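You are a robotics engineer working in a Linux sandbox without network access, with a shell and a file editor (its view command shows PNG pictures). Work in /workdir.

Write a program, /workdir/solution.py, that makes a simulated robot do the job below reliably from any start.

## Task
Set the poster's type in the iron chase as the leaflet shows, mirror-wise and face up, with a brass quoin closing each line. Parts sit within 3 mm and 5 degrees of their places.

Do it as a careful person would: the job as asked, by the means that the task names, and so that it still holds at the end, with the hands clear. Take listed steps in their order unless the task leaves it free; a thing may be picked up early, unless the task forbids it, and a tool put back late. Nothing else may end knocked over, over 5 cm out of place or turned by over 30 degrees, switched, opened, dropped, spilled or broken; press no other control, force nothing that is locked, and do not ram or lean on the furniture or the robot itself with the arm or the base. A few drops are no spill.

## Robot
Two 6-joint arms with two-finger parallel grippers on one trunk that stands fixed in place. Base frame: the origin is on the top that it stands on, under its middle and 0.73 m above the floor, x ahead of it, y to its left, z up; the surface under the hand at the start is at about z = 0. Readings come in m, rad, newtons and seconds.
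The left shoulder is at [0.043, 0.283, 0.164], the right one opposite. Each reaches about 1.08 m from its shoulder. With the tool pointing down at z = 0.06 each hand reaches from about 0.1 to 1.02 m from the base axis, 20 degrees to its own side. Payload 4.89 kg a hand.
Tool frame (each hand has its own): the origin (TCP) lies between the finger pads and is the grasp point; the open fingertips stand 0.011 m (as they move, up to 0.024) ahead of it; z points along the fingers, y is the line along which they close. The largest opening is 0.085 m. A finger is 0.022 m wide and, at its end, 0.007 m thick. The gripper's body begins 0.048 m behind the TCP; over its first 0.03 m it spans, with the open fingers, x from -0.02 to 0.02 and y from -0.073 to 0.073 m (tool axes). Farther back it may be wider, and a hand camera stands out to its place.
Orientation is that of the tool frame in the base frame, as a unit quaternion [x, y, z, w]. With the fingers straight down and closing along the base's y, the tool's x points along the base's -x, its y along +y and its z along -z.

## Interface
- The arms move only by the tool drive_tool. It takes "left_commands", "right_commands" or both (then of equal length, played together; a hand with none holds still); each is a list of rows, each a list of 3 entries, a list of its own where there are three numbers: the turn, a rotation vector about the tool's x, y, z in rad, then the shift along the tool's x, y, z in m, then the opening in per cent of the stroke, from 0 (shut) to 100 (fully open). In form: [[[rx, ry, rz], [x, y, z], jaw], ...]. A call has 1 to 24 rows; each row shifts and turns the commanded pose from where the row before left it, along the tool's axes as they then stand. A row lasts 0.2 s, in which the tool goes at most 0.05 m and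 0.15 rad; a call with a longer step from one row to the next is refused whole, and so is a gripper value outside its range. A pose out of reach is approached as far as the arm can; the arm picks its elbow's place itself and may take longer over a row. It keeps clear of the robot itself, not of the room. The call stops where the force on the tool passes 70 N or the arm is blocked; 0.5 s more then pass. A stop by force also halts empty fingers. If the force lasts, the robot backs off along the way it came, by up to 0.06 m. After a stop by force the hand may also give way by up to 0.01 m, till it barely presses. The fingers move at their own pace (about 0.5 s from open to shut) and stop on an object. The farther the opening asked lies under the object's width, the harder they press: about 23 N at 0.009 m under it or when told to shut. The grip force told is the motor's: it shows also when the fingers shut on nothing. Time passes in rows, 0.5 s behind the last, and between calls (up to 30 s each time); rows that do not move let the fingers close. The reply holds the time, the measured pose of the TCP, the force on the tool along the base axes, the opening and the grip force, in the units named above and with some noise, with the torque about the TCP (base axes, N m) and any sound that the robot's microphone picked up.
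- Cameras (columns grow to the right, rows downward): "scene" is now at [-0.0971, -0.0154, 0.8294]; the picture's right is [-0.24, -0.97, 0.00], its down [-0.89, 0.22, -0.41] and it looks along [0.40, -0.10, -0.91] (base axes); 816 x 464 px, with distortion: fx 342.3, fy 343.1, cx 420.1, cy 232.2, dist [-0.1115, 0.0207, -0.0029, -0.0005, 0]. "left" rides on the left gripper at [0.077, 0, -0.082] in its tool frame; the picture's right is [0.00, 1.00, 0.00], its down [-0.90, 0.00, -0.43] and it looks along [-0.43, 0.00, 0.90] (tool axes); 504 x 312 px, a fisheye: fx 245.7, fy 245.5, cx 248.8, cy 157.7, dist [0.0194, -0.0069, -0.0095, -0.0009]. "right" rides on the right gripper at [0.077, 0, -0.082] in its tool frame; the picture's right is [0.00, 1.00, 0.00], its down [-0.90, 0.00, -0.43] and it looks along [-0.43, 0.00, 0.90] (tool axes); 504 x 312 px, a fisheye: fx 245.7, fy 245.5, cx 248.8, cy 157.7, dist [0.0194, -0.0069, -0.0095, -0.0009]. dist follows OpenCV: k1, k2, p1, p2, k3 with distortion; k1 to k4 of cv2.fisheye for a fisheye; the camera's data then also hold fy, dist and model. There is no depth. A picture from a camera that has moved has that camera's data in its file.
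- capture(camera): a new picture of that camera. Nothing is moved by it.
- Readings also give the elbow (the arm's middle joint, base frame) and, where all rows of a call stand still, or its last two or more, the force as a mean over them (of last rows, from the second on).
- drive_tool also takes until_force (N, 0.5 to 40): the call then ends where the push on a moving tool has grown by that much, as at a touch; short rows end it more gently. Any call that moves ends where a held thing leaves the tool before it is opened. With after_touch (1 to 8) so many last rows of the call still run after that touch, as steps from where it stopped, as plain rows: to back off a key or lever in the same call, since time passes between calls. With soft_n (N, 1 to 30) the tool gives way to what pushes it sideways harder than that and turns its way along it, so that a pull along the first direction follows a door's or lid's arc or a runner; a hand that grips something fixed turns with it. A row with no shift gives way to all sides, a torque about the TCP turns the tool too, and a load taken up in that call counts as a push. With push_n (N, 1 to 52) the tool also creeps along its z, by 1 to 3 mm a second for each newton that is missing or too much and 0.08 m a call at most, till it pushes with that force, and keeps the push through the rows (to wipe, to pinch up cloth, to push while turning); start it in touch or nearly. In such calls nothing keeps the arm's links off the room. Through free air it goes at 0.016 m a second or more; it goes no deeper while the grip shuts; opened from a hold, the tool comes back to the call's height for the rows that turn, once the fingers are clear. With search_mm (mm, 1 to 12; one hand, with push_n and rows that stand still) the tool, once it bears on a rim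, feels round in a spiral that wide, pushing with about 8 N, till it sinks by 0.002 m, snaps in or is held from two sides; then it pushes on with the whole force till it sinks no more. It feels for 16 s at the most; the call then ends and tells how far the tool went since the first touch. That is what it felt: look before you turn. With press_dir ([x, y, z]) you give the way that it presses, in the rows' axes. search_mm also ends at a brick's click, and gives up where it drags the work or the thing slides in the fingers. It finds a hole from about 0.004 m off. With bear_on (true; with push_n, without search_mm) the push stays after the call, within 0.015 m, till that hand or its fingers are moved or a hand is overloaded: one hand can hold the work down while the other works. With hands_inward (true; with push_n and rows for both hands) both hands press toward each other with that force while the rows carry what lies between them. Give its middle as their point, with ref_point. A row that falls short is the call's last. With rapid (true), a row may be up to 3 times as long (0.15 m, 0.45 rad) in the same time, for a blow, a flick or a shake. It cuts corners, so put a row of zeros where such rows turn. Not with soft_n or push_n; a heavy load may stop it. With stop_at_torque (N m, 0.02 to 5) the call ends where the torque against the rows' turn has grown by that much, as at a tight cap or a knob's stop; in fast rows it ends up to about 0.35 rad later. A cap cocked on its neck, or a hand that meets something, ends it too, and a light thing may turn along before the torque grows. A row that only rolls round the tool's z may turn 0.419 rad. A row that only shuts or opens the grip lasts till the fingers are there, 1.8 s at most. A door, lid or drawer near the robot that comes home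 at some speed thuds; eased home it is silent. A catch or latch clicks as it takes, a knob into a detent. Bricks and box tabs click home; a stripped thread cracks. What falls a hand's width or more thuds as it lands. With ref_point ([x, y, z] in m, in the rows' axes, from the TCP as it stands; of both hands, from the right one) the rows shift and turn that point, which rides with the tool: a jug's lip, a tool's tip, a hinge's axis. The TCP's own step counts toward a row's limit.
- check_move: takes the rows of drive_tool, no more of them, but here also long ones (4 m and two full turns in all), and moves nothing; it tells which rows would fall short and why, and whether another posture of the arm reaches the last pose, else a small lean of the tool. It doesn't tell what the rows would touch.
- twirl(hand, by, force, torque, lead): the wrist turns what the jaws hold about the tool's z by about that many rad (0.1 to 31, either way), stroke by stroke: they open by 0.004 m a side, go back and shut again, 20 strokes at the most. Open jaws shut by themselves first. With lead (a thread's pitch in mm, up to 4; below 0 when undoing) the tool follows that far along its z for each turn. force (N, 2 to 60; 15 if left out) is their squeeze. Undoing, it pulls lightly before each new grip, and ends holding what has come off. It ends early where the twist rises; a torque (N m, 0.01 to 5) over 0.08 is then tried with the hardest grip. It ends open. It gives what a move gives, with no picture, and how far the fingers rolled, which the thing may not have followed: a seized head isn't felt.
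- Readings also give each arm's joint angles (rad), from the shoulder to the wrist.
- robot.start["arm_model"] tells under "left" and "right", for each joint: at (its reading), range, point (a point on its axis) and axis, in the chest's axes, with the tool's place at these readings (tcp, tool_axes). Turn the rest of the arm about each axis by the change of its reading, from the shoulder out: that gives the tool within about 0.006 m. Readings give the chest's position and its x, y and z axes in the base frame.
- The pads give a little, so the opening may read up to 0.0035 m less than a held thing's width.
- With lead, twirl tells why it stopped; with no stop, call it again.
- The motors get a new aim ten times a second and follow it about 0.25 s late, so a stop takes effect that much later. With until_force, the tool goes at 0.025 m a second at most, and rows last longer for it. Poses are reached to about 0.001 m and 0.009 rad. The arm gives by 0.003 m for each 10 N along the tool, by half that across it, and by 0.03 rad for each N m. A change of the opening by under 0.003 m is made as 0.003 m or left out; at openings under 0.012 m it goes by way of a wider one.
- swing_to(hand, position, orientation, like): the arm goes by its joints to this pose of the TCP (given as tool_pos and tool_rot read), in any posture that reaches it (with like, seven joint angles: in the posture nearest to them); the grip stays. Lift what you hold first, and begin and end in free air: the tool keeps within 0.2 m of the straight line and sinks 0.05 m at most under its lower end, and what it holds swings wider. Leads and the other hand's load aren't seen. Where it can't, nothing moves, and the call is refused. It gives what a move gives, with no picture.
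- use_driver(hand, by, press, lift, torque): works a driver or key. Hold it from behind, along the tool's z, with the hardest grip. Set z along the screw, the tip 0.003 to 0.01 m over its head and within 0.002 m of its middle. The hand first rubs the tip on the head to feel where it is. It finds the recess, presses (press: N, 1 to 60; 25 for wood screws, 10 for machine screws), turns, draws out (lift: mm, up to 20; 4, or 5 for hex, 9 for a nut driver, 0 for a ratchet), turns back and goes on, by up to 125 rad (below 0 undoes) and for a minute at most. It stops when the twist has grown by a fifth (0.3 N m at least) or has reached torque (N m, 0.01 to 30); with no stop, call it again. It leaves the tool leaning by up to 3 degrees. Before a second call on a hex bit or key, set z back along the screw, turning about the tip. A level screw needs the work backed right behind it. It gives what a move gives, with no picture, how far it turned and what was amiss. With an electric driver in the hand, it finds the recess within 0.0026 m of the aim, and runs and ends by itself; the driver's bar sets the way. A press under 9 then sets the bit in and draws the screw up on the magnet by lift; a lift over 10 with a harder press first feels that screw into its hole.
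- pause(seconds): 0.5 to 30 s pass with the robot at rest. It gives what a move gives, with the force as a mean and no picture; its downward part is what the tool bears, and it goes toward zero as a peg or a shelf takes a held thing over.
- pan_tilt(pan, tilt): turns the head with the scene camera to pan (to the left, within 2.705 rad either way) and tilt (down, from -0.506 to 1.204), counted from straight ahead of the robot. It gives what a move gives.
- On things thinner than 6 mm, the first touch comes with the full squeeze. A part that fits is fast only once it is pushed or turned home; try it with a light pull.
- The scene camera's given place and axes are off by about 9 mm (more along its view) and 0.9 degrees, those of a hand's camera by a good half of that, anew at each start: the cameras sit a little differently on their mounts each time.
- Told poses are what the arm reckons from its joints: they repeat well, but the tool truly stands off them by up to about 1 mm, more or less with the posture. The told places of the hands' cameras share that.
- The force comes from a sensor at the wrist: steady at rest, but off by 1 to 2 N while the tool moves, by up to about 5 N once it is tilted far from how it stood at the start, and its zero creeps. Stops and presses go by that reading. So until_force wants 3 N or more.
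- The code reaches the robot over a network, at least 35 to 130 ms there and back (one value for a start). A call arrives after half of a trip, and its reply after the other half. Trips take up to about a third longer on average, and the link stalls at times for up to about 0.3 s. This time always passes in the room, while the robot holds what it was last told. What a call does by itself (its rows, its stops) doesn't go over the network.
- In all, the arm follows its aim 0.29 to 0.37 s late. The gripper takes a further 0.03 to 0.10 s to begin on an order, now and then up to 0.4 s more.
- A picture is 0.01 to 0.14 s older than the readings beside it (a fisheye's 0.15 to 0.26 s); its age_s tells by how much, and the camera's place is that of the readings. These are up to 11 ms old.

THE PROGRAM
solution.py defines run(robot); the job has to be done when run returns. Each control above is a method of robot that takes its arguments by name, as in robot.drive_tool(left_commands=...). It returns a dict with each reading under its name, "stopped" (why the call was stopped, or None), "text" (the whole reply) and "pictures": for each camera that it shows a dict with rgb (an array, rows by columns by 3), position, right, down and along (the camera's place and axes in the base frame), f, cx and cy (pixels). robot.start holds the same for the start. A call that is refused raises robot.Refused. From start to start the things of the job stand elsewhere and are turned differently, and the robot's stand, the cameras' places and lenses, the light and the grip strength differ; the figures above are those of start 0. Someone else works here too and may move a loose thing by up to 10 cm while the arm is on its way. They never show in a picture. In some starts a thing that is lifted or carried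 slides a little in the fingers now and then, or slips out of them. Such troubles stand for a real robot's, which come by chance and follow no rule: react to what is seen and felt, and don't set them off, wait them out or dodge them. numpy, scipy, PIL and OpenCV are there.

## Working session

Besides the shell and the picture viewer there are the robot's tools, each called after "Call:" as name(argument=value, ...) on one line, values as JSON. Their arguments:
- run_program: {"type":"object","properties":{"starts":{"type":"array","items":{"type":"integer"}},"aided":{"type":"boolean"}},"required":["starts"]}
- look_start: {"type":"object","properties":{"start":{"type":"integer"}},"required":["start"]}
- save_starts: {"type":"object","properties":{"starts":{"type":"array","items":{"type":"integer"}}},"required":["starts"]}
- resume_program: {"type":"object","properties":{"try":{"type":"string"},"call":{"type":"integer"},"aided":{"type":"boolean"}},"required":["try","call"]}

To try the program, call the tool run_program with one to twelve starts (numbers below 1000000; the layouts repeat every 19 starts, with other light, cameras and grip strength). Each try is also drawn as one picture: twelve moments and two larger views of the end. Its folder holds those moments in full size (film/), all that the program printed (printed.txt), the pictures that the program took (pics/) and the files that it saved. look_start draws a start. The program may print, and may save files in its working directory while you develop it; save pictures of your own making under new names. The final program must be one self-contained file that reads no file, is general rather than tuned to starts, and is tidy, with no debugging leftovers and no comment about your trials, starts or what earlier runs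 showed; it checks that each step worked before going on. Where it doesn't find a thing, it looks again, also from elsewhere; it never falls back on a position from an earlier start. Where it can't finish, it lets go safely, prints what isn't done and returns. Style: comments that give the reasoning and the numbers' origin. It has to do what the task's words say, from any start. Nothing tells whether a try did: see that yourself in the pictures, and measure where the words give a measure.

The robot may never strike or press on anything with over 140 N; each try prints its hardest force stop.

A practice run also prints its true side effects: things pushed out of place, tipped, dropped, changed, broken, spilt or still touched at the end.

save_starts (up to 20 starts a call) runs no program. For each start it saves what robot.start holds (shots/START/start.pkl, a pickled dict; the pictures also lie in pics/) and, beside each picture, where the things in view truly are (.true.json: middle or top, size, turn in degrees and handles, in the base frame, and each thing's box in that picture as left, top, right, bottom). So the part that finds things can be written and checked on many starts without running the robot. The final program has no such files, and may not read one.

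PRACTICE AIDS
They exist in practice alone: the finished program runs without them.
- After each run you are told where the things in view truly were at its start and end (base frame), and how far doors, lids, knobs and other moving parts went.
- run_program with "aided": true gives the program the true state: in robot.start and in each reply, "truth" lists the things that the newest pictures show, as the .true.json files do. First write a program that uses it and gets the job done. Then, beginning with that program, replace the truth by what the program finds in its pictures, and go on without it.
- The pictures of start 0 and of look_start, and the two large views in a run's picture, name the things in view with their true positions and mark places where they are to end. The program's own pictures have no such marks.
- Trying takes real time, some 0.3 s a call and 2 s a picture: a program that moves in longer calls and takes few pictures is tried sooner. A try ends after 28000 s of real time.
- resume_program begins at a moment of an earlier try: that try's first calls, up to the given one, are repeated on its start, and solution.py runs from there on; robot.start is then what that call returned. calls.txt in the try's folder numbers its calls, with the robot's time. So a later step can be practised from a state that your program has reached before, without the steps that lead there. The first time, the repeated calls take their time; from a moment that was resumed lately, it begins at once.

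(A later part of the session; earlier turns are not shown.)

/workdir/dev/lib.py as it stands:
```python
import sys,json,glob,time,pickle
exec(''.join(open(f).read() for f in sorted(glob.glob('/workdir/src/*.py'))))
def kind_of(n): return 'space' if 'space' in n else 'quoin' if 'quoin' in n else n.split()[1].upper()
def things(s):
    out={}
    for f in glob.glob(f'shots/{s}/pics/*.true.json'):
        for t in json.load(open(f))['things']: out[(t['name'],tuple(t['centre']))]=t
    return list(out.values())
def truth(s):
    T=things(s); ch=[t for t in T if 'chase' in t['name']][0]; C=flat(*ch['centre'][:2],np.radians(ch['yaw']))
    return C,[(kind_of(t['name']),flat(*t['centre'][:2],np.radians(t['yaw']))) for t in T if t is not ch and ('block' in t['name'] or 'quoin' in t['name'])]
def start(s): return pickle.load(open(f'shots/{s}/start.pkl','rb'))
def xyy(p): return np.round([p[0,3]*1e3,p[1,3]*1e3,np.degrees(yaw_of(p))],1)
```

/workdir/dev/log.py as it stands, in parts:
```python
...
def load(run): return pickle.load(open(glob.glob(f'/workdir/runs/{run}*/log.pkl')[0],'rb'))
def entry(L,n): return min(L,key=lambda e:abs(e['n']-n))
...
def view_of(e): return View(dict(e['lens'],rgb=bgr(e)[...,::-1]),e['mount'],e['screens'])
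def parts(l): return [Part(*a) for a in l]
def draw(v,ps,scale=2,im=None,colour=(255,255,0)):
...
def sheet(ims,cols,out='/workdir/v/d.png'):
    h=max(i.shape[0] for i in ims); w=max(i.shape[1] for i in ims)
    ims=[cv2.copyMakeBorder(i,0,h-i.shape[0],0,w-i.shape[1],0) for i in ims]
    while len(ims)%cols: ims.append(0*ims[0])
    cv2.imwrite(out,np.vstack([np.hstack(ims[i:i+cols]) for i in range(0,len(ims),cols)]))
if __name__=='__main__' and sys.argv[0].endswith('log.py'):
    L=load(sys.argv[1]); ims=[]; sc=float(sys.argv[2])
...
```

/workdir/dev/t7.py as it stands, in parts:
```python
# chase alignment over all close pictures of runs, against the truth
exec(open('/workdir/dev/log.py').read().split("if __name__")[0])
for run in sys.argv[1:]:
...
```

Call:
run_program(starts=[6,8,17,12,1,14], aided=true)

```text
start 6: the program ran to its end; ended at 739 s after 501 calls; force stops 0; side effects: none; picture: runs/013_start6/film.png
truly, at the start (base frame, m): iron chase middle [0.349, -0.04, 0.009], turned -94.0 degrees; letter r type block middle [0.44, -0.218, 0.012], turned 170.0 degrees; letter o type block middle [0.388, -0.502, 0.012], turned 31.0 degrees; letter d type block middle [0.338, -0.321, 0.012], turned -20.0 degrees; letter a type block middle [0.272, -0.362, 0.012], turned -61.0 degrees; blank space block middle [0.493, 0.231, 0.01], turned -26.0 degrees; letter d type block middle [0.199, -0.209, 0.012], turned 147.0 degrees; letter e type block middle [0.447, -0.408, 0.012], turned -89.0 degrees; brass quoin middle [0.331, 0.354, 0.01], turned 164.0 degrees; letter l type block middle [0.373, 0.163, 0.012], turned -108.0 degrees; letter e type block middle [0.144, 0.225, 0.012], turned -104.0 degrees; letter i type block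 middle [0.139, -0.078, 0.012], turned -123.0 degrees; letter t type block middle [0.468, -0.012, 0.012], turned -179.0 degrees; letter u type block middle [0.085, 0.152, 0.012], turned -69.0 degrees; letter r type block middle [0.488, 0.13, 0.012], turned 85.0 degrees; letter a type block middle [0.255, 0.228, 0.012], turned -112.0 degrees
truly, at the end (base frame, m): iron chase middle [0.349, -0.04, 0.009], turned -94.0 degrees; letter r type block middle [0.376, -0.129, 0.02], turned -94.0 degrees; letter o type block middle [0.378, -0.102, 0.02], turned 86.0 degrees; letter d type block middle [0.38, -0.075, 0.02], turned -94.0 degrees; letter a type block middle [0.32, 0.028, 0.02], turned -94.0 degrees; blank space block middle [0.383, -0.022, 0.018], turned -94.0 degrees; letter d type block middle [0.384, 0.001, 0.02], turned -94.0 degrees; letter e type block middle [0.312, -0.101, 0.02], turned -94.0 degrees; brass quoin middle [0.387, 0.049, 0.018], turned 86.0 degrees; letter l type block middle [0.311, -0.126, 0.02], turned -94.0 degrees; letter e type block middle [0.386, 0.026, 0.02], turned -94.0 degrees; letter i type block middle [0.314, -0.08, 0.02], turned 86.0 degrees; letter t type block middle [0.315, -0.058, 0.02], turned -94.0 degrees; letter u type block middle [0.317, -0.029, 0.02], turned -94.0 degrees; letter r type block middle [0.319, 0.0, 0.02], turned -94.0 degrees; letter a type block middle [0.381, -0.047, 0.02], turned -94.0 degrees
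[209] Trying again: the D has slid in the fingers.
[501] Both lines are set and closed.
pictures 72 calls 501 robot s 738.5 real s 597

start 8: the program ran to its end; ended at 803 s after 550 calls; force stops 0; side effects: none; picture: runs/013_start8/film.png
truly, at the start (base frame, m): iron chase middle [0.355, -0.1, 0.009], turned -90.0 degrees; letter r type block middle [0.361, -0.4, 0.012], turned -143.0 degrees; letter o type block middle [0.505, 0.02, 0.012], turned 166.0 degrees; letter d type block middle [0.476, -0.125, 0.012], turned 98.0 degrees; letter a type block middle [0.286, -0.348, 0.012], turned -129.0 degrees; blank space block middle [0.506, 0.131, 0.01], turned 24.0 degrees; letter d type block middle [0.204, -0.158, 0.012], turned 128.0 degrees; letter e type block middle [0.175, -0.427, 0.012], turned 33.0 degrees; brass quoin middle [0.276, 0.066, 0.01], turned 176.0 degrees; letter l type block middle [0.296, 0.157, 0.012], turned -93.0 degrees; letter e type block middle [0.577, 0.139, 0.012], turned -60.0 degrees; letter i type block middle [0.209, 0.054, 0.012], turned -40.0 degrees; letter t type block middle [0.365, -0.293, 0.012], turned -104.0 degrees; letter u type block middle [0.328, 0.348, 0.012], turned -106.0 degrees; letter r type block middle [0.206, -0.054, 0.012], turned -100.0 degrees; letter a type block middle [0.4, 0.229, 0.012], turned 175.0 degrees
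truly, at the end (base frame, m): iron chase middle [0.355, -0.1, 0.009], turned -90.0 degrees; letter r type block middle [0.387, -0.188, 0.02], turned -90.0 degrees; letter o type block middle [0.388, -0.16, 0.02], turned 90.0 degrees; letter d type block middle [0.388, -0.133, 0.02], turned -90.0 degrees; letter a type block middle [0.322, -0.035, 0.02], turned -90.0 degrees; blank space block middle [0.387, -0.081, 0.018], turned 90.0 degrees; letter d type block middle [0.388, -0.057, 0.02], turned -90.0 degrees; letter e type block middle [0.323, -0.164, 0.02], turned -90.0 degrees; brass quoin middle [0.388, -0.009, 0.018], turned 90.0 degrees; letter l type block middle [0.322, -0.189, 0.02], turned -90.0 degrees; letter e type block middle [0.387, -0.032, 0.02], turned -90.0 degrees; letter i type block middle [0.323, -0.143, 0.02], turned -90.0 degrees; letter t type block middle [0.323, -0.12, 0.02], turned -90.0 degrees; letter u type block middle [0.323, -0.091, 0.02], turned -90.0 degrees; letter r type block middle [0.322, -0.063, 0.02], turned -90.0 degrees; letter a type block middle [0.388, -0.105, 0.02], turned -90.0 degrees
[234] Trying again: the space has slid in the fingers.
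[550] Both lines are set and closed.
pictures 83 calls 550 robot s 802.8 real s 647

start 17: the program ran to its end; ended at 239 s after 157 calls; force stops 0; side effects: none; picture: runs/013_start17/film.png
truly, at the start (base frame, m): iron chase middle [0.205, -0.031, 0.009], turned -9.0 degrees; letter r type block middle [0.535, -0.225, 0.012], turned 83.0 degrees; letter o type block middle [0.367, -0.293, 0.012], turned -114.0 degrees; letter d type block middle [0.467, -0.408, 0.012], turned -51.0 degrees; letter a type block middle [0.407, -0.129, 0.012], turned 82.0 degrees; blank space block middle [0.349, 0.182, 0.01], turned -92.0 degrees; letter d type block middle [0.463, -0.055, 0.012], turned 34.0 degrees; letter e type block middle [0.318, -0.222, 0.012], turned -93.0 degrees; brass quoin middle [0.297, 0.343, 0.01], turned -174.0 degrees; letter l type block middle [0.387, 0.116, 0.012], turned -84.0 degrees; letter e type block middle [0.236, 0.42, 0.012], turned 165.0 degrees; letter i type block middle [0.396, 0.237, 0.012], turned 91.0 degrees; letter t type block middle [0.165, -0.179, 0.012], turned -101.0 degrees; letter u type block middle [0.46, 0.02, 0.012], turned 5.0 degrees; letter r type block middle [0.28, 0.281, 0.012], turned -179.0 degrees; brass quoin middle [0.397, -0.007, 0.01], turned 145.0 degrees
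truly, at the end (base frame, m): iron chase middle [0.205, -0.031, 0.009], turned -9.0 degrees; letter r type block middle [0.535, -0.225, 0.012], turned 83.0 degrees; letter o type block middle [0.367, -0.293, 0.012], turned -114.0 degrees; letter d type block middle [0.467, -0.408, 0.012], turned -51.0 degrees; letter a type block middle [0.408, -0.131, 0.012], turned 82.0 degrees; blank space block middle [0.349, 0.182, 0.01], turned -92.0 degrees; letter d type block middle [0.463, -0.055, 0.012], turned 34.0 degrees; letter e type block middle [0.318, -0.222, 0.012], turned -93.0 degrees; brass quoin middle [0.297, 0.343, 0.01], turned -174.0 degrees; letter l type block middle [0.387, 0.116, 0.012], turned -84.0 degrees; letter e type block middle [0.236, 0.42, 0.012], turned 165.0 degrees; letter i type block middle [0.396, 0.237, 0.012], turned 91.0 degrees; letter t type block middle [0.165, -0.179, 0.012], turned -101.0 degrees; letter u type block middle [0.46, 0.02, 0.012], turned 5.0 degrees; letter r type block middle [0.287, 0.113, 0.012], turned 45.0 degrees; letter a type block middle [0.056, 0.283, 0.012], turned 122.0 degrees
[89] Trying again: the R did not get down to the table.
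[97] Trying again: the R did not get down to the table.
[103] Trying again: the R did not get down to the table.
[109] Trying again: the R did not get down to the table.
[115] Trying again: the R did not get down to the table.
[121] Trying again: the R did not get down to the table.
[127] Trying again: the R did not get down to the table.
[133] Giving up: the R did not get down to the table.
[157] Not set: R (line 1), O (line 1), D (line 1), A (line 1), space (line 1), D (line 1), E (line 1), quoin (line 1), L (line 2), E (line 2), I (line 2), T (line 2), U (line 2), R (line 2), A (line 2), quoin (line 2).
pictures 29 calls 157 robot s 238.7 real s 236

start 12: the program ran to its end; ended at 793 s after 548 calls; force stops 0; side effects: none; picture: runs/013_start12/film.png
truly, at the start (base frame, m): iron chase middle [0.274, 0.095, 0.009], turned 7.0 degrees; letter r type block middle [0.409, -0.374, 0.012], turned 117.0 degrees; letter o type block middle [0.481, -0.192, 0.012], turned 53.0 degrees; letter d type block middle [0.345, -0.23, 0.012], turned 68.0 degrees; letter a type block middle [0.422, -0.143, 0.012], turned 170.0 degrees; blank space block middle [0.322, 0.27, 0.01], turned 145.0 degrees; letter d type block middle [0.235, -0.228, 0.012], turned -74.0 degrees; letter e type block middle [0.085, -0.002, 0.012], turned -155.0 degrees; brass quoin middle [0.384, -0.047, 0.01], turned -173.0 degrees; letter l type block middle [0.477, 0.219, 0.012], turned -88.0 degrees; letter e type block middle [0.055, 0.105, 0.012], turned 142.0 degrees; letter i type block middle [0.354, 0.396, 0.012], turned -150.0 degrees; letter t type block middle [0.05, -0.112, 0.012], turned 165.0 degrees; letter u type block middle [0.284, 0.412, 0.012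], turned 111.0 degrees; letter r type block middle [0.259, -0.052, 0.012], turned 104.0 degrees; letter a type block middle [0.484, 0.136, 0.012], turned -122.0 degrees
truly, at the end (base frame, m): iron chase middle [0.274, 0.095, 0.009], turned 7.0 degrees; letter r type block middle [0.241, 0.059, 0.02], turned 7.0 degrees; letter o type block middle [0.33, 0.136, 0.02], turned 7.0 degrees; letter d type block middle [0.303, 0.132, 0.02], turned 7.0 degrees; letter a type block middle [0.213, 0.055, 0.02], turned 7.0 degrees; blank space block middle [0.251, 0.126, 0.018], turned -173.0 degrees; letter d type block middle [0.228, 0.123, 0.02], turned 7.0 degrees; letter e type block middle [0.342, 0.072, 0.02], turned 7.0 degrees; brass quoin middle [0.181, 0.116, 0.018], turned -172.0 degrees; letter l type block middle [0.366, 0.074, 0.02], turned 7.0 degrees; letter e type block middle [0.203, 0.119, 0.02], turned 8.0 degrees; letter i type block middle [0.321, 0.069, 0.02], turned -173.0 degrees; letter t type block middle [0.298, 0.066, 0.02], turned 7.0 degrees; letter u type block middle [0.269, 0.062, 0.02], turned 7.0 degrees; letter r type block middle [0.357, 0.139, 0.02], turned 7.0 degrees; letter a type block middle [0.275, 0.129, 0.02], turned 7.0 degrees
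[190] Trying again: the space has slid in the fingers.
solution.py:774: RuntimeWarning: invalid value encountered in divide
  return cv2.matchTemplate(self.warmth, drawn, cv2.TM_CCORR) ** 2 / (drawn ** 2).sum() - covered
[548] Both lines are set and closed.
pictures 82 calls 548 robot s 793.4 real s 652

start 1: the program ran to its end; ended at 779 s after 559 calls; force stops 0; side effects: none; picture: runs/013_start1/film.png
truly, at the start (base frame, m): iron chase middle [0.309, 0.083, 0.009], turned -92.0 degrees; letter r type block middle [0.025, -0.195, 0.012], turned -83.0 degrees; letter o type block middle [0.233, -0.209, 0.012], turned 79.0 degrees; letter d type block middle [0.345, -0.137, 0.012], turned 107.0 degrees; letter a type block middle [0.223, -0.081, 0.012], turned -16.0 degrees; blank space block middle [0.244, 0.411, 0.01], turned -42.0 degrees; letter d type block middle [0.436, 0.059, 0.012], turned -56.0 degrees; letter e type block middle [0.447, -0.119, 0.012], turned 49.0 degrees; brass quoin middle [0.233, 0.347, 0.01], turned -25.0 degrees; letter l type block middle [0.212, 0.251, 0.012], turned -143.0 degrees; letter e type block middle [0.453, 0.315, 0.012], turned 70.0 degrees; letter i type block middle [0.146, 0.249, 0.012], turned 126.0 degrees; letter t type block middle [0.098, 0.081, 0.012], turned -111.0 degrees; letter u type block middle [0.29, 0.518, 0.012], turned 103.0 degrees; letter r type block middle [0.152, 0.145, 0.012], turned -173.0 degrees; letter a type block middle [0.391, 0.507, 0.012], turned -38.0 degrees
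truly, at the end (base frame, m): iron chase middle [0.309, 0.083, 0.009], turned -92.0 degrees; letter r type block middle [0.278, 0.121, 0.02], turned -92.0 degrees; letter o type block middle [0.34, 0.022, 0.02], turned 88.0 degrees; letter d type block middle [0.343, 0.125, 0.02], turned -92.0 degrees; letter a type block middle [0.341, 0.077, 0.02], turned -92.0 degrees; blank space block middle [0.342, 0.102, 0.018], turned -92.0 degrees; letter d type block middle [0.341, 0.049, 0.02], turned -92.0 degrees; letter e type block middle [0.343, 0.15, 0.02], turned -92.0 degrees; brass quoin middle [0.28, 0.174, 0.018], turned -93.0 degrees; letter l type block middle [0.274, -0.004, 0.02], turned -92.0 degrees; letter e type block middle [0.275, 0.02, 0.02], turned -92.0 degrees; letter i type block middle [0.275, 0.041, 0.02], turned 88.0 degrees; letter t type block middle [0.276, 0.064, 0.02], turned -92.0 degrees; letter u type block middle [0.277, 0.093, 0.02], turned -92.0 degrees; letter r type block middle [0.339, -0.005, 0.02], turned -92.0 degrees; letter a type block middle [0.278, 0.149, 0.02], turned -92.0 degrees
[184] Trying again: the space has slid in the fingers.
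[256] Trying again: the E has slid in the fingers.
[559] Both lines are set and closed.
pictures 82 calls 559 robot s 778.6 real s 627

start 14: the program ran to its end; ended at 1022 s after 498 calls; force stops 0; side effects: quoin is still touched; picture: runs/013_start14/film.png
truly, at the start (base frame, m): iron chase middle [0.197, -0.005, 0.009], turned 1.0 degrees; letter r type block middle [0.304, -0.152, 0.012], turned -130.0 degrees; letter o type block middle [0.223, -0.305, 0.012], turned 9.0 degrees; letter d type block middle [0.206, -0.123, 0.012], turned -109.0 degrees; letter a type block middle [0.491, -0.249, 0.012], turned -98.0 degrees; blank space block middle [0.412, 0.296, 0.01], turned 29.0 degrees; letter d type block middle [0.462, -0.157, 0.012], turned -172.0 degrees; letter e type block middle [0.259, -0.392, 0.012], turned 114.0 degrees; brass quoin middle [0.305, 0.19, 0.01], turned -39.0 degrees; letter l type block middle [0.03, 0.288, 0.012], turned 107.0 degrees; letter e type block middle [0.282, 0.127, 0.012], turned 39.0 degrees; letter i type block middle [0.46, 0.0, 0.012], turned 124.0 degrees; letter t type block middle [0.121, -0.136, 0.012], turned -154.0 degrees; letter u type block middle [0.396, -0.007, 0.012], turned 136.0 degrees; letter r type block middle [0.379, 0.071, 0.012], turned -12.0 degrees; letter a type block middle [0.186, 0.276, 0.012], turned 133.0 degrees
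truly, at the end (base frame, m): iron chase middle [0.197, -0.005, 0.009], turned 1.0 degrees; letter r type block middle [0.304, -0.152, 0.012], turned -130.0 degrees; letter o type block middle [0.257, 0.028, 0.02], turned 1.0 degrees; letter d type block middle [0.23, 0.028, 0.02], turned 1.0 degrees; letter a type block middle [0.202, 0.028, 0.02], turned 1.0 degrees; blank space block middle [0.177, 0.027, 0.018], turned -179.0 degrees; letter d type block middle [0.154, 0.027, 0.02], turned 1.0 degrees; letter e type block middle [0.259, -0.392, 0.012], turned 114.0 degrees; brass quoin middle [0.311, 0.189, 0.054], turned -46.0 degrees; letter l type block middle [0.03, 0.288, 0.012], turned 107.0 degrees; letter e type block middle [0.128, 0.026, 0.02], turned 0.0 degrees; letter i type block middle [0.46, 0.0, 0.012], turned 124.0 degrees; letter t type block middle [0.121, -0.136, 0.012], turned -154.0 degrees; letter u type block middle [0.396, -0.007, 0.012], turned 136.0 degrees; letter r type block middle [0.284, 0.028, 0.02], turned 1.0 degrees; letter a type block middle [0.186, 0.276, 0.012], turned 133.0 degrees
[125] Trying again: the O has slid in the fingers.
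[499] Traceback (most recent call last):
  File "solution.py", line 1714, in run
    _run(_Proxy(robot))
    ~~~~^^^^^^^^^^^^^^^
  File "solution.py", line 1651, in run
    job.do()
    ~~~~~~^^
  File "solution.py", line 1628, in do
    self.fill(number)
    ~~~~~~~~~^^^^^^^^
  File "solution.py", line 1607, in fill
    self.put_down()
    ~~~~~~~~~~~~~^^
  File "solution.py", line 1459, in put_down
    self.go(held.hand, park, pose @ shift(z=-HOVER))
    ~~~~~~~^^^^^^^^^^^^^^^^^^^^^^^^^^^^^^^^^^^^^^^^^
  File "solution.py", line 1404, in go
    self.bot.travel(hand, pose)
    ~~~~~~~~~~~~~~~^^^^^^^^^^^^
  File "solution.py", line 380, in travel
    stopped = self.drive(hand, poses)
  File "solution.py", line 1678, in _drive_logged
    r = _drive(self, hand, poses, **o)
  File "solution.py", line 342, in drive
    self.reading = self.robot.drive_tool(**self.rows(hand, batch), **options)
                   ~~~~~~~~~~~~~~~~~~~~~^^^^^^^^^^^^^^^^^^^^^^^^^^^^^^^^^^^^^
  File "solution.py", line 1692, in call
    if time.time() - _T0 > _CAP or sum("Trying" in l for l in _LINES[-400:]) > _MAXTRY: raise RuntimeError("dev cap")
                                                                                        ^^^^^^^^^^^^^^^^^^^^^^^^^^^^^
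RuntimeError: dev cap

pictures 73 calls 499 robot s 992.0 real s 1509
```

```bash
cd /workdir; grep -v " seen " runs/013_start17/notes.txt | cut -c1-200 | head -70
```

```text
[28 33s 26r] calibrated left [-0.8 -3.8 -1.8 -5.6  6.4 -3. ] (204.3 -31.7 -9.1) 0.23 5
[52 66s 49r] calibrated right [-2.4  0.5 -8.1  2.6  6.3 -7.4] (203.8 -31.8 -8.7) 0.16 5
[57 70s 67r] search (D A E quoin) 0.303 0 1 1
[61 82s 74r] search (A E quoin) 0.259 0 2 1
[67 90s 82r] search (A) 0.258 0 0 1
[71 96s 87r] ===== R
[71 96s 88r] option R (532.1 -224.6 84.6) left 3.6 True 0 -1
[75 104s 93r] option R (280.3 280.8 -177.9) left 4.4 False 3.5 -0.97
[79 110s 99r] option R (279.6 280.6 -179.4) left 3.7 False 3.5 -0.97
[84 118s 105r] clearing (387.5 -112.5 90) [0. 0. 1.] -0.97
[89 128s 117r] PRINT Trying again: the R did not get down to the table.
[90 129s 118r] ===== R
[90 129s 118r] clearing (387.5 -112.5 0) [0. 0. 1.] -0.97
[97 146s 136r] PRINT Trying again: the R did not get down to the table.
[98 148s 137r] ===== R
[98 148s 137r] clearing (387.5 -112.5 -45) [0. 0. 1.] -0.97
[103 156s 146r] PRINT Trying again: the R did not get down to the table.
[104 157s 147r] ===== R
[104 157s 147r] clearing (387.5 -112.5 -90) [0. 0. 1.] -0.97
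[109 164s 156r] PRINT Trying again: the R did not get down to the table.
[110 166s 157r] ===== R
[110 166s 157r] clearing (387.5 -112.5 -135) [0. 0. 1.] -0.97
[115 172s 165r] PRINT Trying again: the R did not get down to the table.
[116 173s 166r] ===== R
[116 173s 166r] clearing (387.5 -112.5 180) [0. 0. 1.] -0.97
[121 181s 175r] PRINT Trying again: the R did not get down to the table.
[122 182s 176r] ===== R
[122 182s 176r] clearing (387.5 -112.5 135) [0. 0. 1.] -0.97
[127 190s 185r] PRINT Trying again: the R did not get down to the table.
[128 191s 187r] ===== R
[128 191s 187r] clearing (412.5 -112.5 135) [0. 0. 1.] -0.97
[133 198s 196r] PRINT Giving up: the R did not get down to the table.
[134 199s 197r] clearing (412.5 -112.5 90) [0. 0. 1.] -0.97
[140 209s 210r] clearing (412.5 -112.5 0) [0. 0. 1.] -0.97
[145 220s 222r] clearing (287.5 112.5 45) [0. 0. 1.] -0.97
[157 239s 236r] PRINT Not set: R (line 1), O (line 1), D (line 1), A (line 1), space (line 1), D (line 1), E (line 1), quoin (line 1), L (line 2), E (line 2), I (line 2), T (line 2), U (line 2), R (li
```

```bash
cd /workdir && grep -v " seen " runs/013_start14/notes.txt | cut -c1-200 | tail -75
```

```text
[279 396s 346r]   feel [-4.5 -0.6  4.5] False [-5.1 -0.4  4.3] [0.6 0.4 0.5]
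[280 398s 348r]   feel [ 6.  -0.6  4.3] True [ 0.7 -0.6  4.3] [-2.1  0.1  1. ]
[284 402s 351r] chase (-0.3 -0.3 0.2) 1
[284 402s 351r] in place E (-0.2 0.2 -1.5) 0.9 TRUE e [-0.7 -0.1  0.5] yaw -1 tilt 0
[284 402s 351r] ===== quoin
[284 402s 351r] option quoin (304.7 190.1 140.6) left 3.5 False 3 -1
[288 406s 355r] option quoin (304.7 190.1 140.6) left 3 False 3 -1
[293 413s 421r] clearing (312.5 187.5 135) [0. 0. 1.] -1
[301 452s 447r] option quoin (312.5 187.5 135) left 3 False 3 -1
[305 455s 450r] option quoin (312.5 188.1 134.5) left 3 False 3 -1
[310 461s 513r] clearing (312.5 187.5 135) [0. 0. 1.] -1
[318 501s 540r] option quoin (312.5 187.5 135) left 3.1 False 3 -1
[322 503s 543r] option quoin (311.9 188.2 134.3) left 3 False 3 -1
[327 510s 603r] clearing (312.5 187.5 135) [0. 0. 1.] -1
[335 549s 631r] option quoin (312.5 187.5 135) left 3.1 False 3 -1
[339 551s 634r] option quoin (312.4 188.4 134) left 3 False 3 -1
[344 558s 695r] clearing (312.5 187.5 135) [0. 0. 1.] -1
[352 597s 720r] option quoin (312.5 187.5 135) left 3.1 False 3 -1
[356 599s 723r] option quoin (312.3 188.1 134.3) left 3 False 3 -1
[361 606s 783r] clearing (312.5 187.5 135) [0. 0. 1.] -1
[369 645s 810r] option quoin (312.5 187.5 135) left 3.1 False 3 -1
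[373 647s 812r] option quoin (312 188.1 134.1) left 3 False 3 -1
[378 654s 874r] clearing (312.5 187.5 135) [0. 0. 1.] -1
[386 693s 900r] option quoin (312.5 187.5 135) left 3 False 3 -1
[390 696s 902r] option quoin (312 188.2 134.8) left 3 False 3 -1
[395 702s 960r] clearing (312.5 187.5 135) [0. 0. 1.] -1
[403 741s 984r] option quoin (312.5 187.5 135) left 3 False 3 -1
[407 744s 987r] option quoin (312.6 188.3 134.1) left 3 False 3 -1
[412 750s 1048r] clearing (312.5 187.5 135) [0. 0. 1.] -1
[420 790s 1076r] option quoin (312.5 187.5 135) left 3.1 False 3 -1
[424 792s 1079r] option quoin (312.2 188.4 134.2) left 3 False 3 -1
[429 798s 1141r] clearing (312.5 187.5 135) [0. 0. 1.] -1
[437 838s 1168r] option quoin (312.5 187.5 135) left 3.1 False 3 -1
[441 840s 1170r] option quoin (312.2 188.1 134.4) left 3 False 3 -1
[446 847s 1231r] clearing (312.5 187.5 135) [0. 0. 1.] -1
[454 886s 1257r] option quoin (312.5 187.5 135) left 3 False 3 -1
[458 888s 1259r] option quoin (312.2 187.9 134.3) left 3 False 3 -1
[463 895s 1319r] clearing (312.5 187.5 135) [0. 0. 1.] -1
[471 934s 1348r] option quoin (312.5 187.5 135) left 3.1 False 3 -1
[475 936s 1351r] option quoin (312.1 188.3 134.2) left 3 False 3 -1
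[480 943s 1411r] clearing (312.5 187.5 135) [0. 0. 1.] -1
[488 983s 1434r] option quoin (312.5 187.5 135) left 3 False 3 -1
[492 985s 1436r] option quoin (312.1 187.8 134) left 3 False 3 -1
[497 992s 1493r] clearing (312.5 187.5 135) [0. 0. 1.] -1
[499 992s 1509r] PRINT Traceback (most recent call last):
  File "solution.py", line 1714, in run
    _run(_Proxy(robot))
    ~~~~^^^^^^^^^^^^^^^
  File "solution.py", line 1651, in run
    job.do()
    ~~~~~~^^
  File "solution.py", line 1628, in do
    self.fill(number)
    ~~~~~~~~~^^^^^^^^
  File "solution.py", line 1607, in fill
    self.put_down()
    ~~~~~~~~~~~~~^^
  File "solution.py", line 1459, in put_down
    self.go(held.hand, park, pose @ shift(z=-HOVER))
    ~~~~~~~^^^^^^^^^^^^^^^^^^^^^^^^^^^^^^^^^^^^^^^^^
  File "solution.py", line 1404, in go
    self.bot.travel(hand, pose)
    ~~~~~~~~~~~~~~~^^^^^^^^^^^^
  File "solution.py", line 380, in travel
    stopped = self.drive(hand, poses)
  File "solution.py", line 1678, in _drive_logged
    r = _drive(self, hand, poses, **o)
  File "solution.py", line 342, in drive
    self.reading = self.robot.drive_tool(**self.rows(hand, batch), **options)
                   ~~~~~~~~~~~~~~~~~~~~~^^^^^^^^^^^^^^^^^^^^^^^^^^^^^^^^^^^^^
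  File "solution.py", line 1692, in call
    if time.time() - _T0 > _CAP or sum("Trying" in l for l in _LINES[-400:]) > _MAXTRY: raise RuntimeError("dev cap")
                                                                                        ^^^^^^^^^^^^^^^^^^^^^^^^^^^^^
RuntimeError: dev cap
```

```bash
cd /workdir && grep " seen " runs/013_start17/notes.txt | cut -c1-700 | head -14; cat > dev/t8.py <<'EOF'
exec(open('/workdir/dev/log.py').read().split("if __name__")[0])
L=load(sys.argv[1]); ims=[]; sc=float(sys.argv[2])
for n in sys.argv[3:]:
    e=entry(L,int(n)); v=view_of(e); nxt=L[min(len(L)-1,[x is e for x in L].index(True)+1)]
    im=draw(v,parts(nxt['loose']),sc); cv2.putText(im,str(e['n']),(5,15),0,.5,(255,255,255),1); ims.append(im)
sheet(ims,2 if sc>1.2 else 3)
EOF
python3 dev/t8.py 013_start17 1.8 71 75 87 95
```

```text
[56 70s 54r] seen ((T 165.1 -179.4 -100.4 0.99 17.29 0.43) (E 318.7 -221.7 -92.3 0.98 2.93 0.45))
[56 70s 57r] seen ((D 462.1 -52.5 35.6 0.97 1.82 0.46) (R 274.4 281.4 -178.3 0.86 1.06 0.48) (space 342.8 181.4 90.7 0.97 2.19 0.69) (T 165.4 -180 -100 0.99 18.27 0.44) (A 406.9 -126.8 83.7 0.98 7.94 0.45) (L 383.3 118 -83.2 0.99 8.82 0.47) (I 391.2 238.3 91.9 0.98 3.98 0.46))
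[56 70s 63r] seen ((I 392.5 234.2 91.8 0.98 12.84 0.48) (R 537.2 -225.5 83.8 0.97 4.8 0.49) (quoin 396.3 -9.4 145.3 0.99 55.95 0.31) (L 385 114 -82.9 0.99 25.07 0.49) (U 459.4 18.9 5.9 0.97 8.47 0.5) (D 463.3 -56.4 34.8 0.98 4.07 0.47) (A 407.8 -130.6 83.3 0.98 19.94 0.46) (O 370.6 -295 66.8 0.97 1.61 0.52))
[61 82s 74r] seen ((A 402.4 -129 82.3 0.97 6.05 0.45) (R 532.1 -224.6 84.6 0.98 5.9 0.48) (O 365.3 -294.1 66.4 0.99 6.41 0.51) (D 466.1 -408.3 -50.8 0.97 3.15 0.48) (D 458.2 -54.1 33.9 0.95 1.08 0.46))
[67 90s 82r] seen ((L 388.1 117.9 -82.5 0.98 3.52 0.48) (space 349.6 183.5 88.3 0.99 15.93 0.7) (quoin 297.3 342.9 6 0.99 58.82 0.33) (I 397.2 237 91.9 0.99 27.05 0.47) (E 235.8 419.3 165.4 0.97 5.19 0.48) (R 280.3 280.8 -177.9 0.94 7.72 0.52))
[71 96s 87r] seen ((quoin 297.1 344.1 6.6 0.99 19.89 0.34) (E 235.8 420.9 165.4 0.98 4.23 0.46) (A 56.2 282.4 122.2 0.91 6.78 0.48))
[75 104s 93r] seen ((R 534.3 -225.7 83.6 0.84 2.89 0.45))
[79 110s 99r] seen ((I 396.8 236.7 92.3 0.97 7.04 0.47) (R 279.6 280.6 -179.4 0.93 8.1 0.5))
[88 123s 113r] seen ((quoin 395.8 -8.2 145.1 1 34.65 0.32) (U 458.7 20.5 6.3 0.97 4.23 0.48) (O 367.4 -294.2 65.8 0.94 1.55 0.52) (D 462.2 -54.7 34.4 0.97 2.72 0.46))
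[96 143s 132r] seen ()
[102 152s 143r] seen ((D 462.8 -53.5 30.2 0.66 1.02 0.44) (R 535.8 -224.3 83.9 0.97 4.19 0.47))
[108 161s 153r] seen ((O 368.5 -292.5 66.3 0.94 1.82 0.48) (quoin 396.2 -7.9 145.1 0.99 6.61 0.33) (E 318.6 -222.5 -93.4 0.93 1 0.47))
[114 169s 163r] seen ((U 459.8 20.3 6 0.98 5.75 0.47) (E 318.2 -223.2 -93.3 0.93 3.69 0.47) (D 463.2 -55.4 34.4 0.97 3.68 0.46) (quoin 395.8 -8.5 145 1 76.56 0.33))
[120 177s 172r] seen ((D 463 -55.1 34.5 0.97 4.49 0.46))
```

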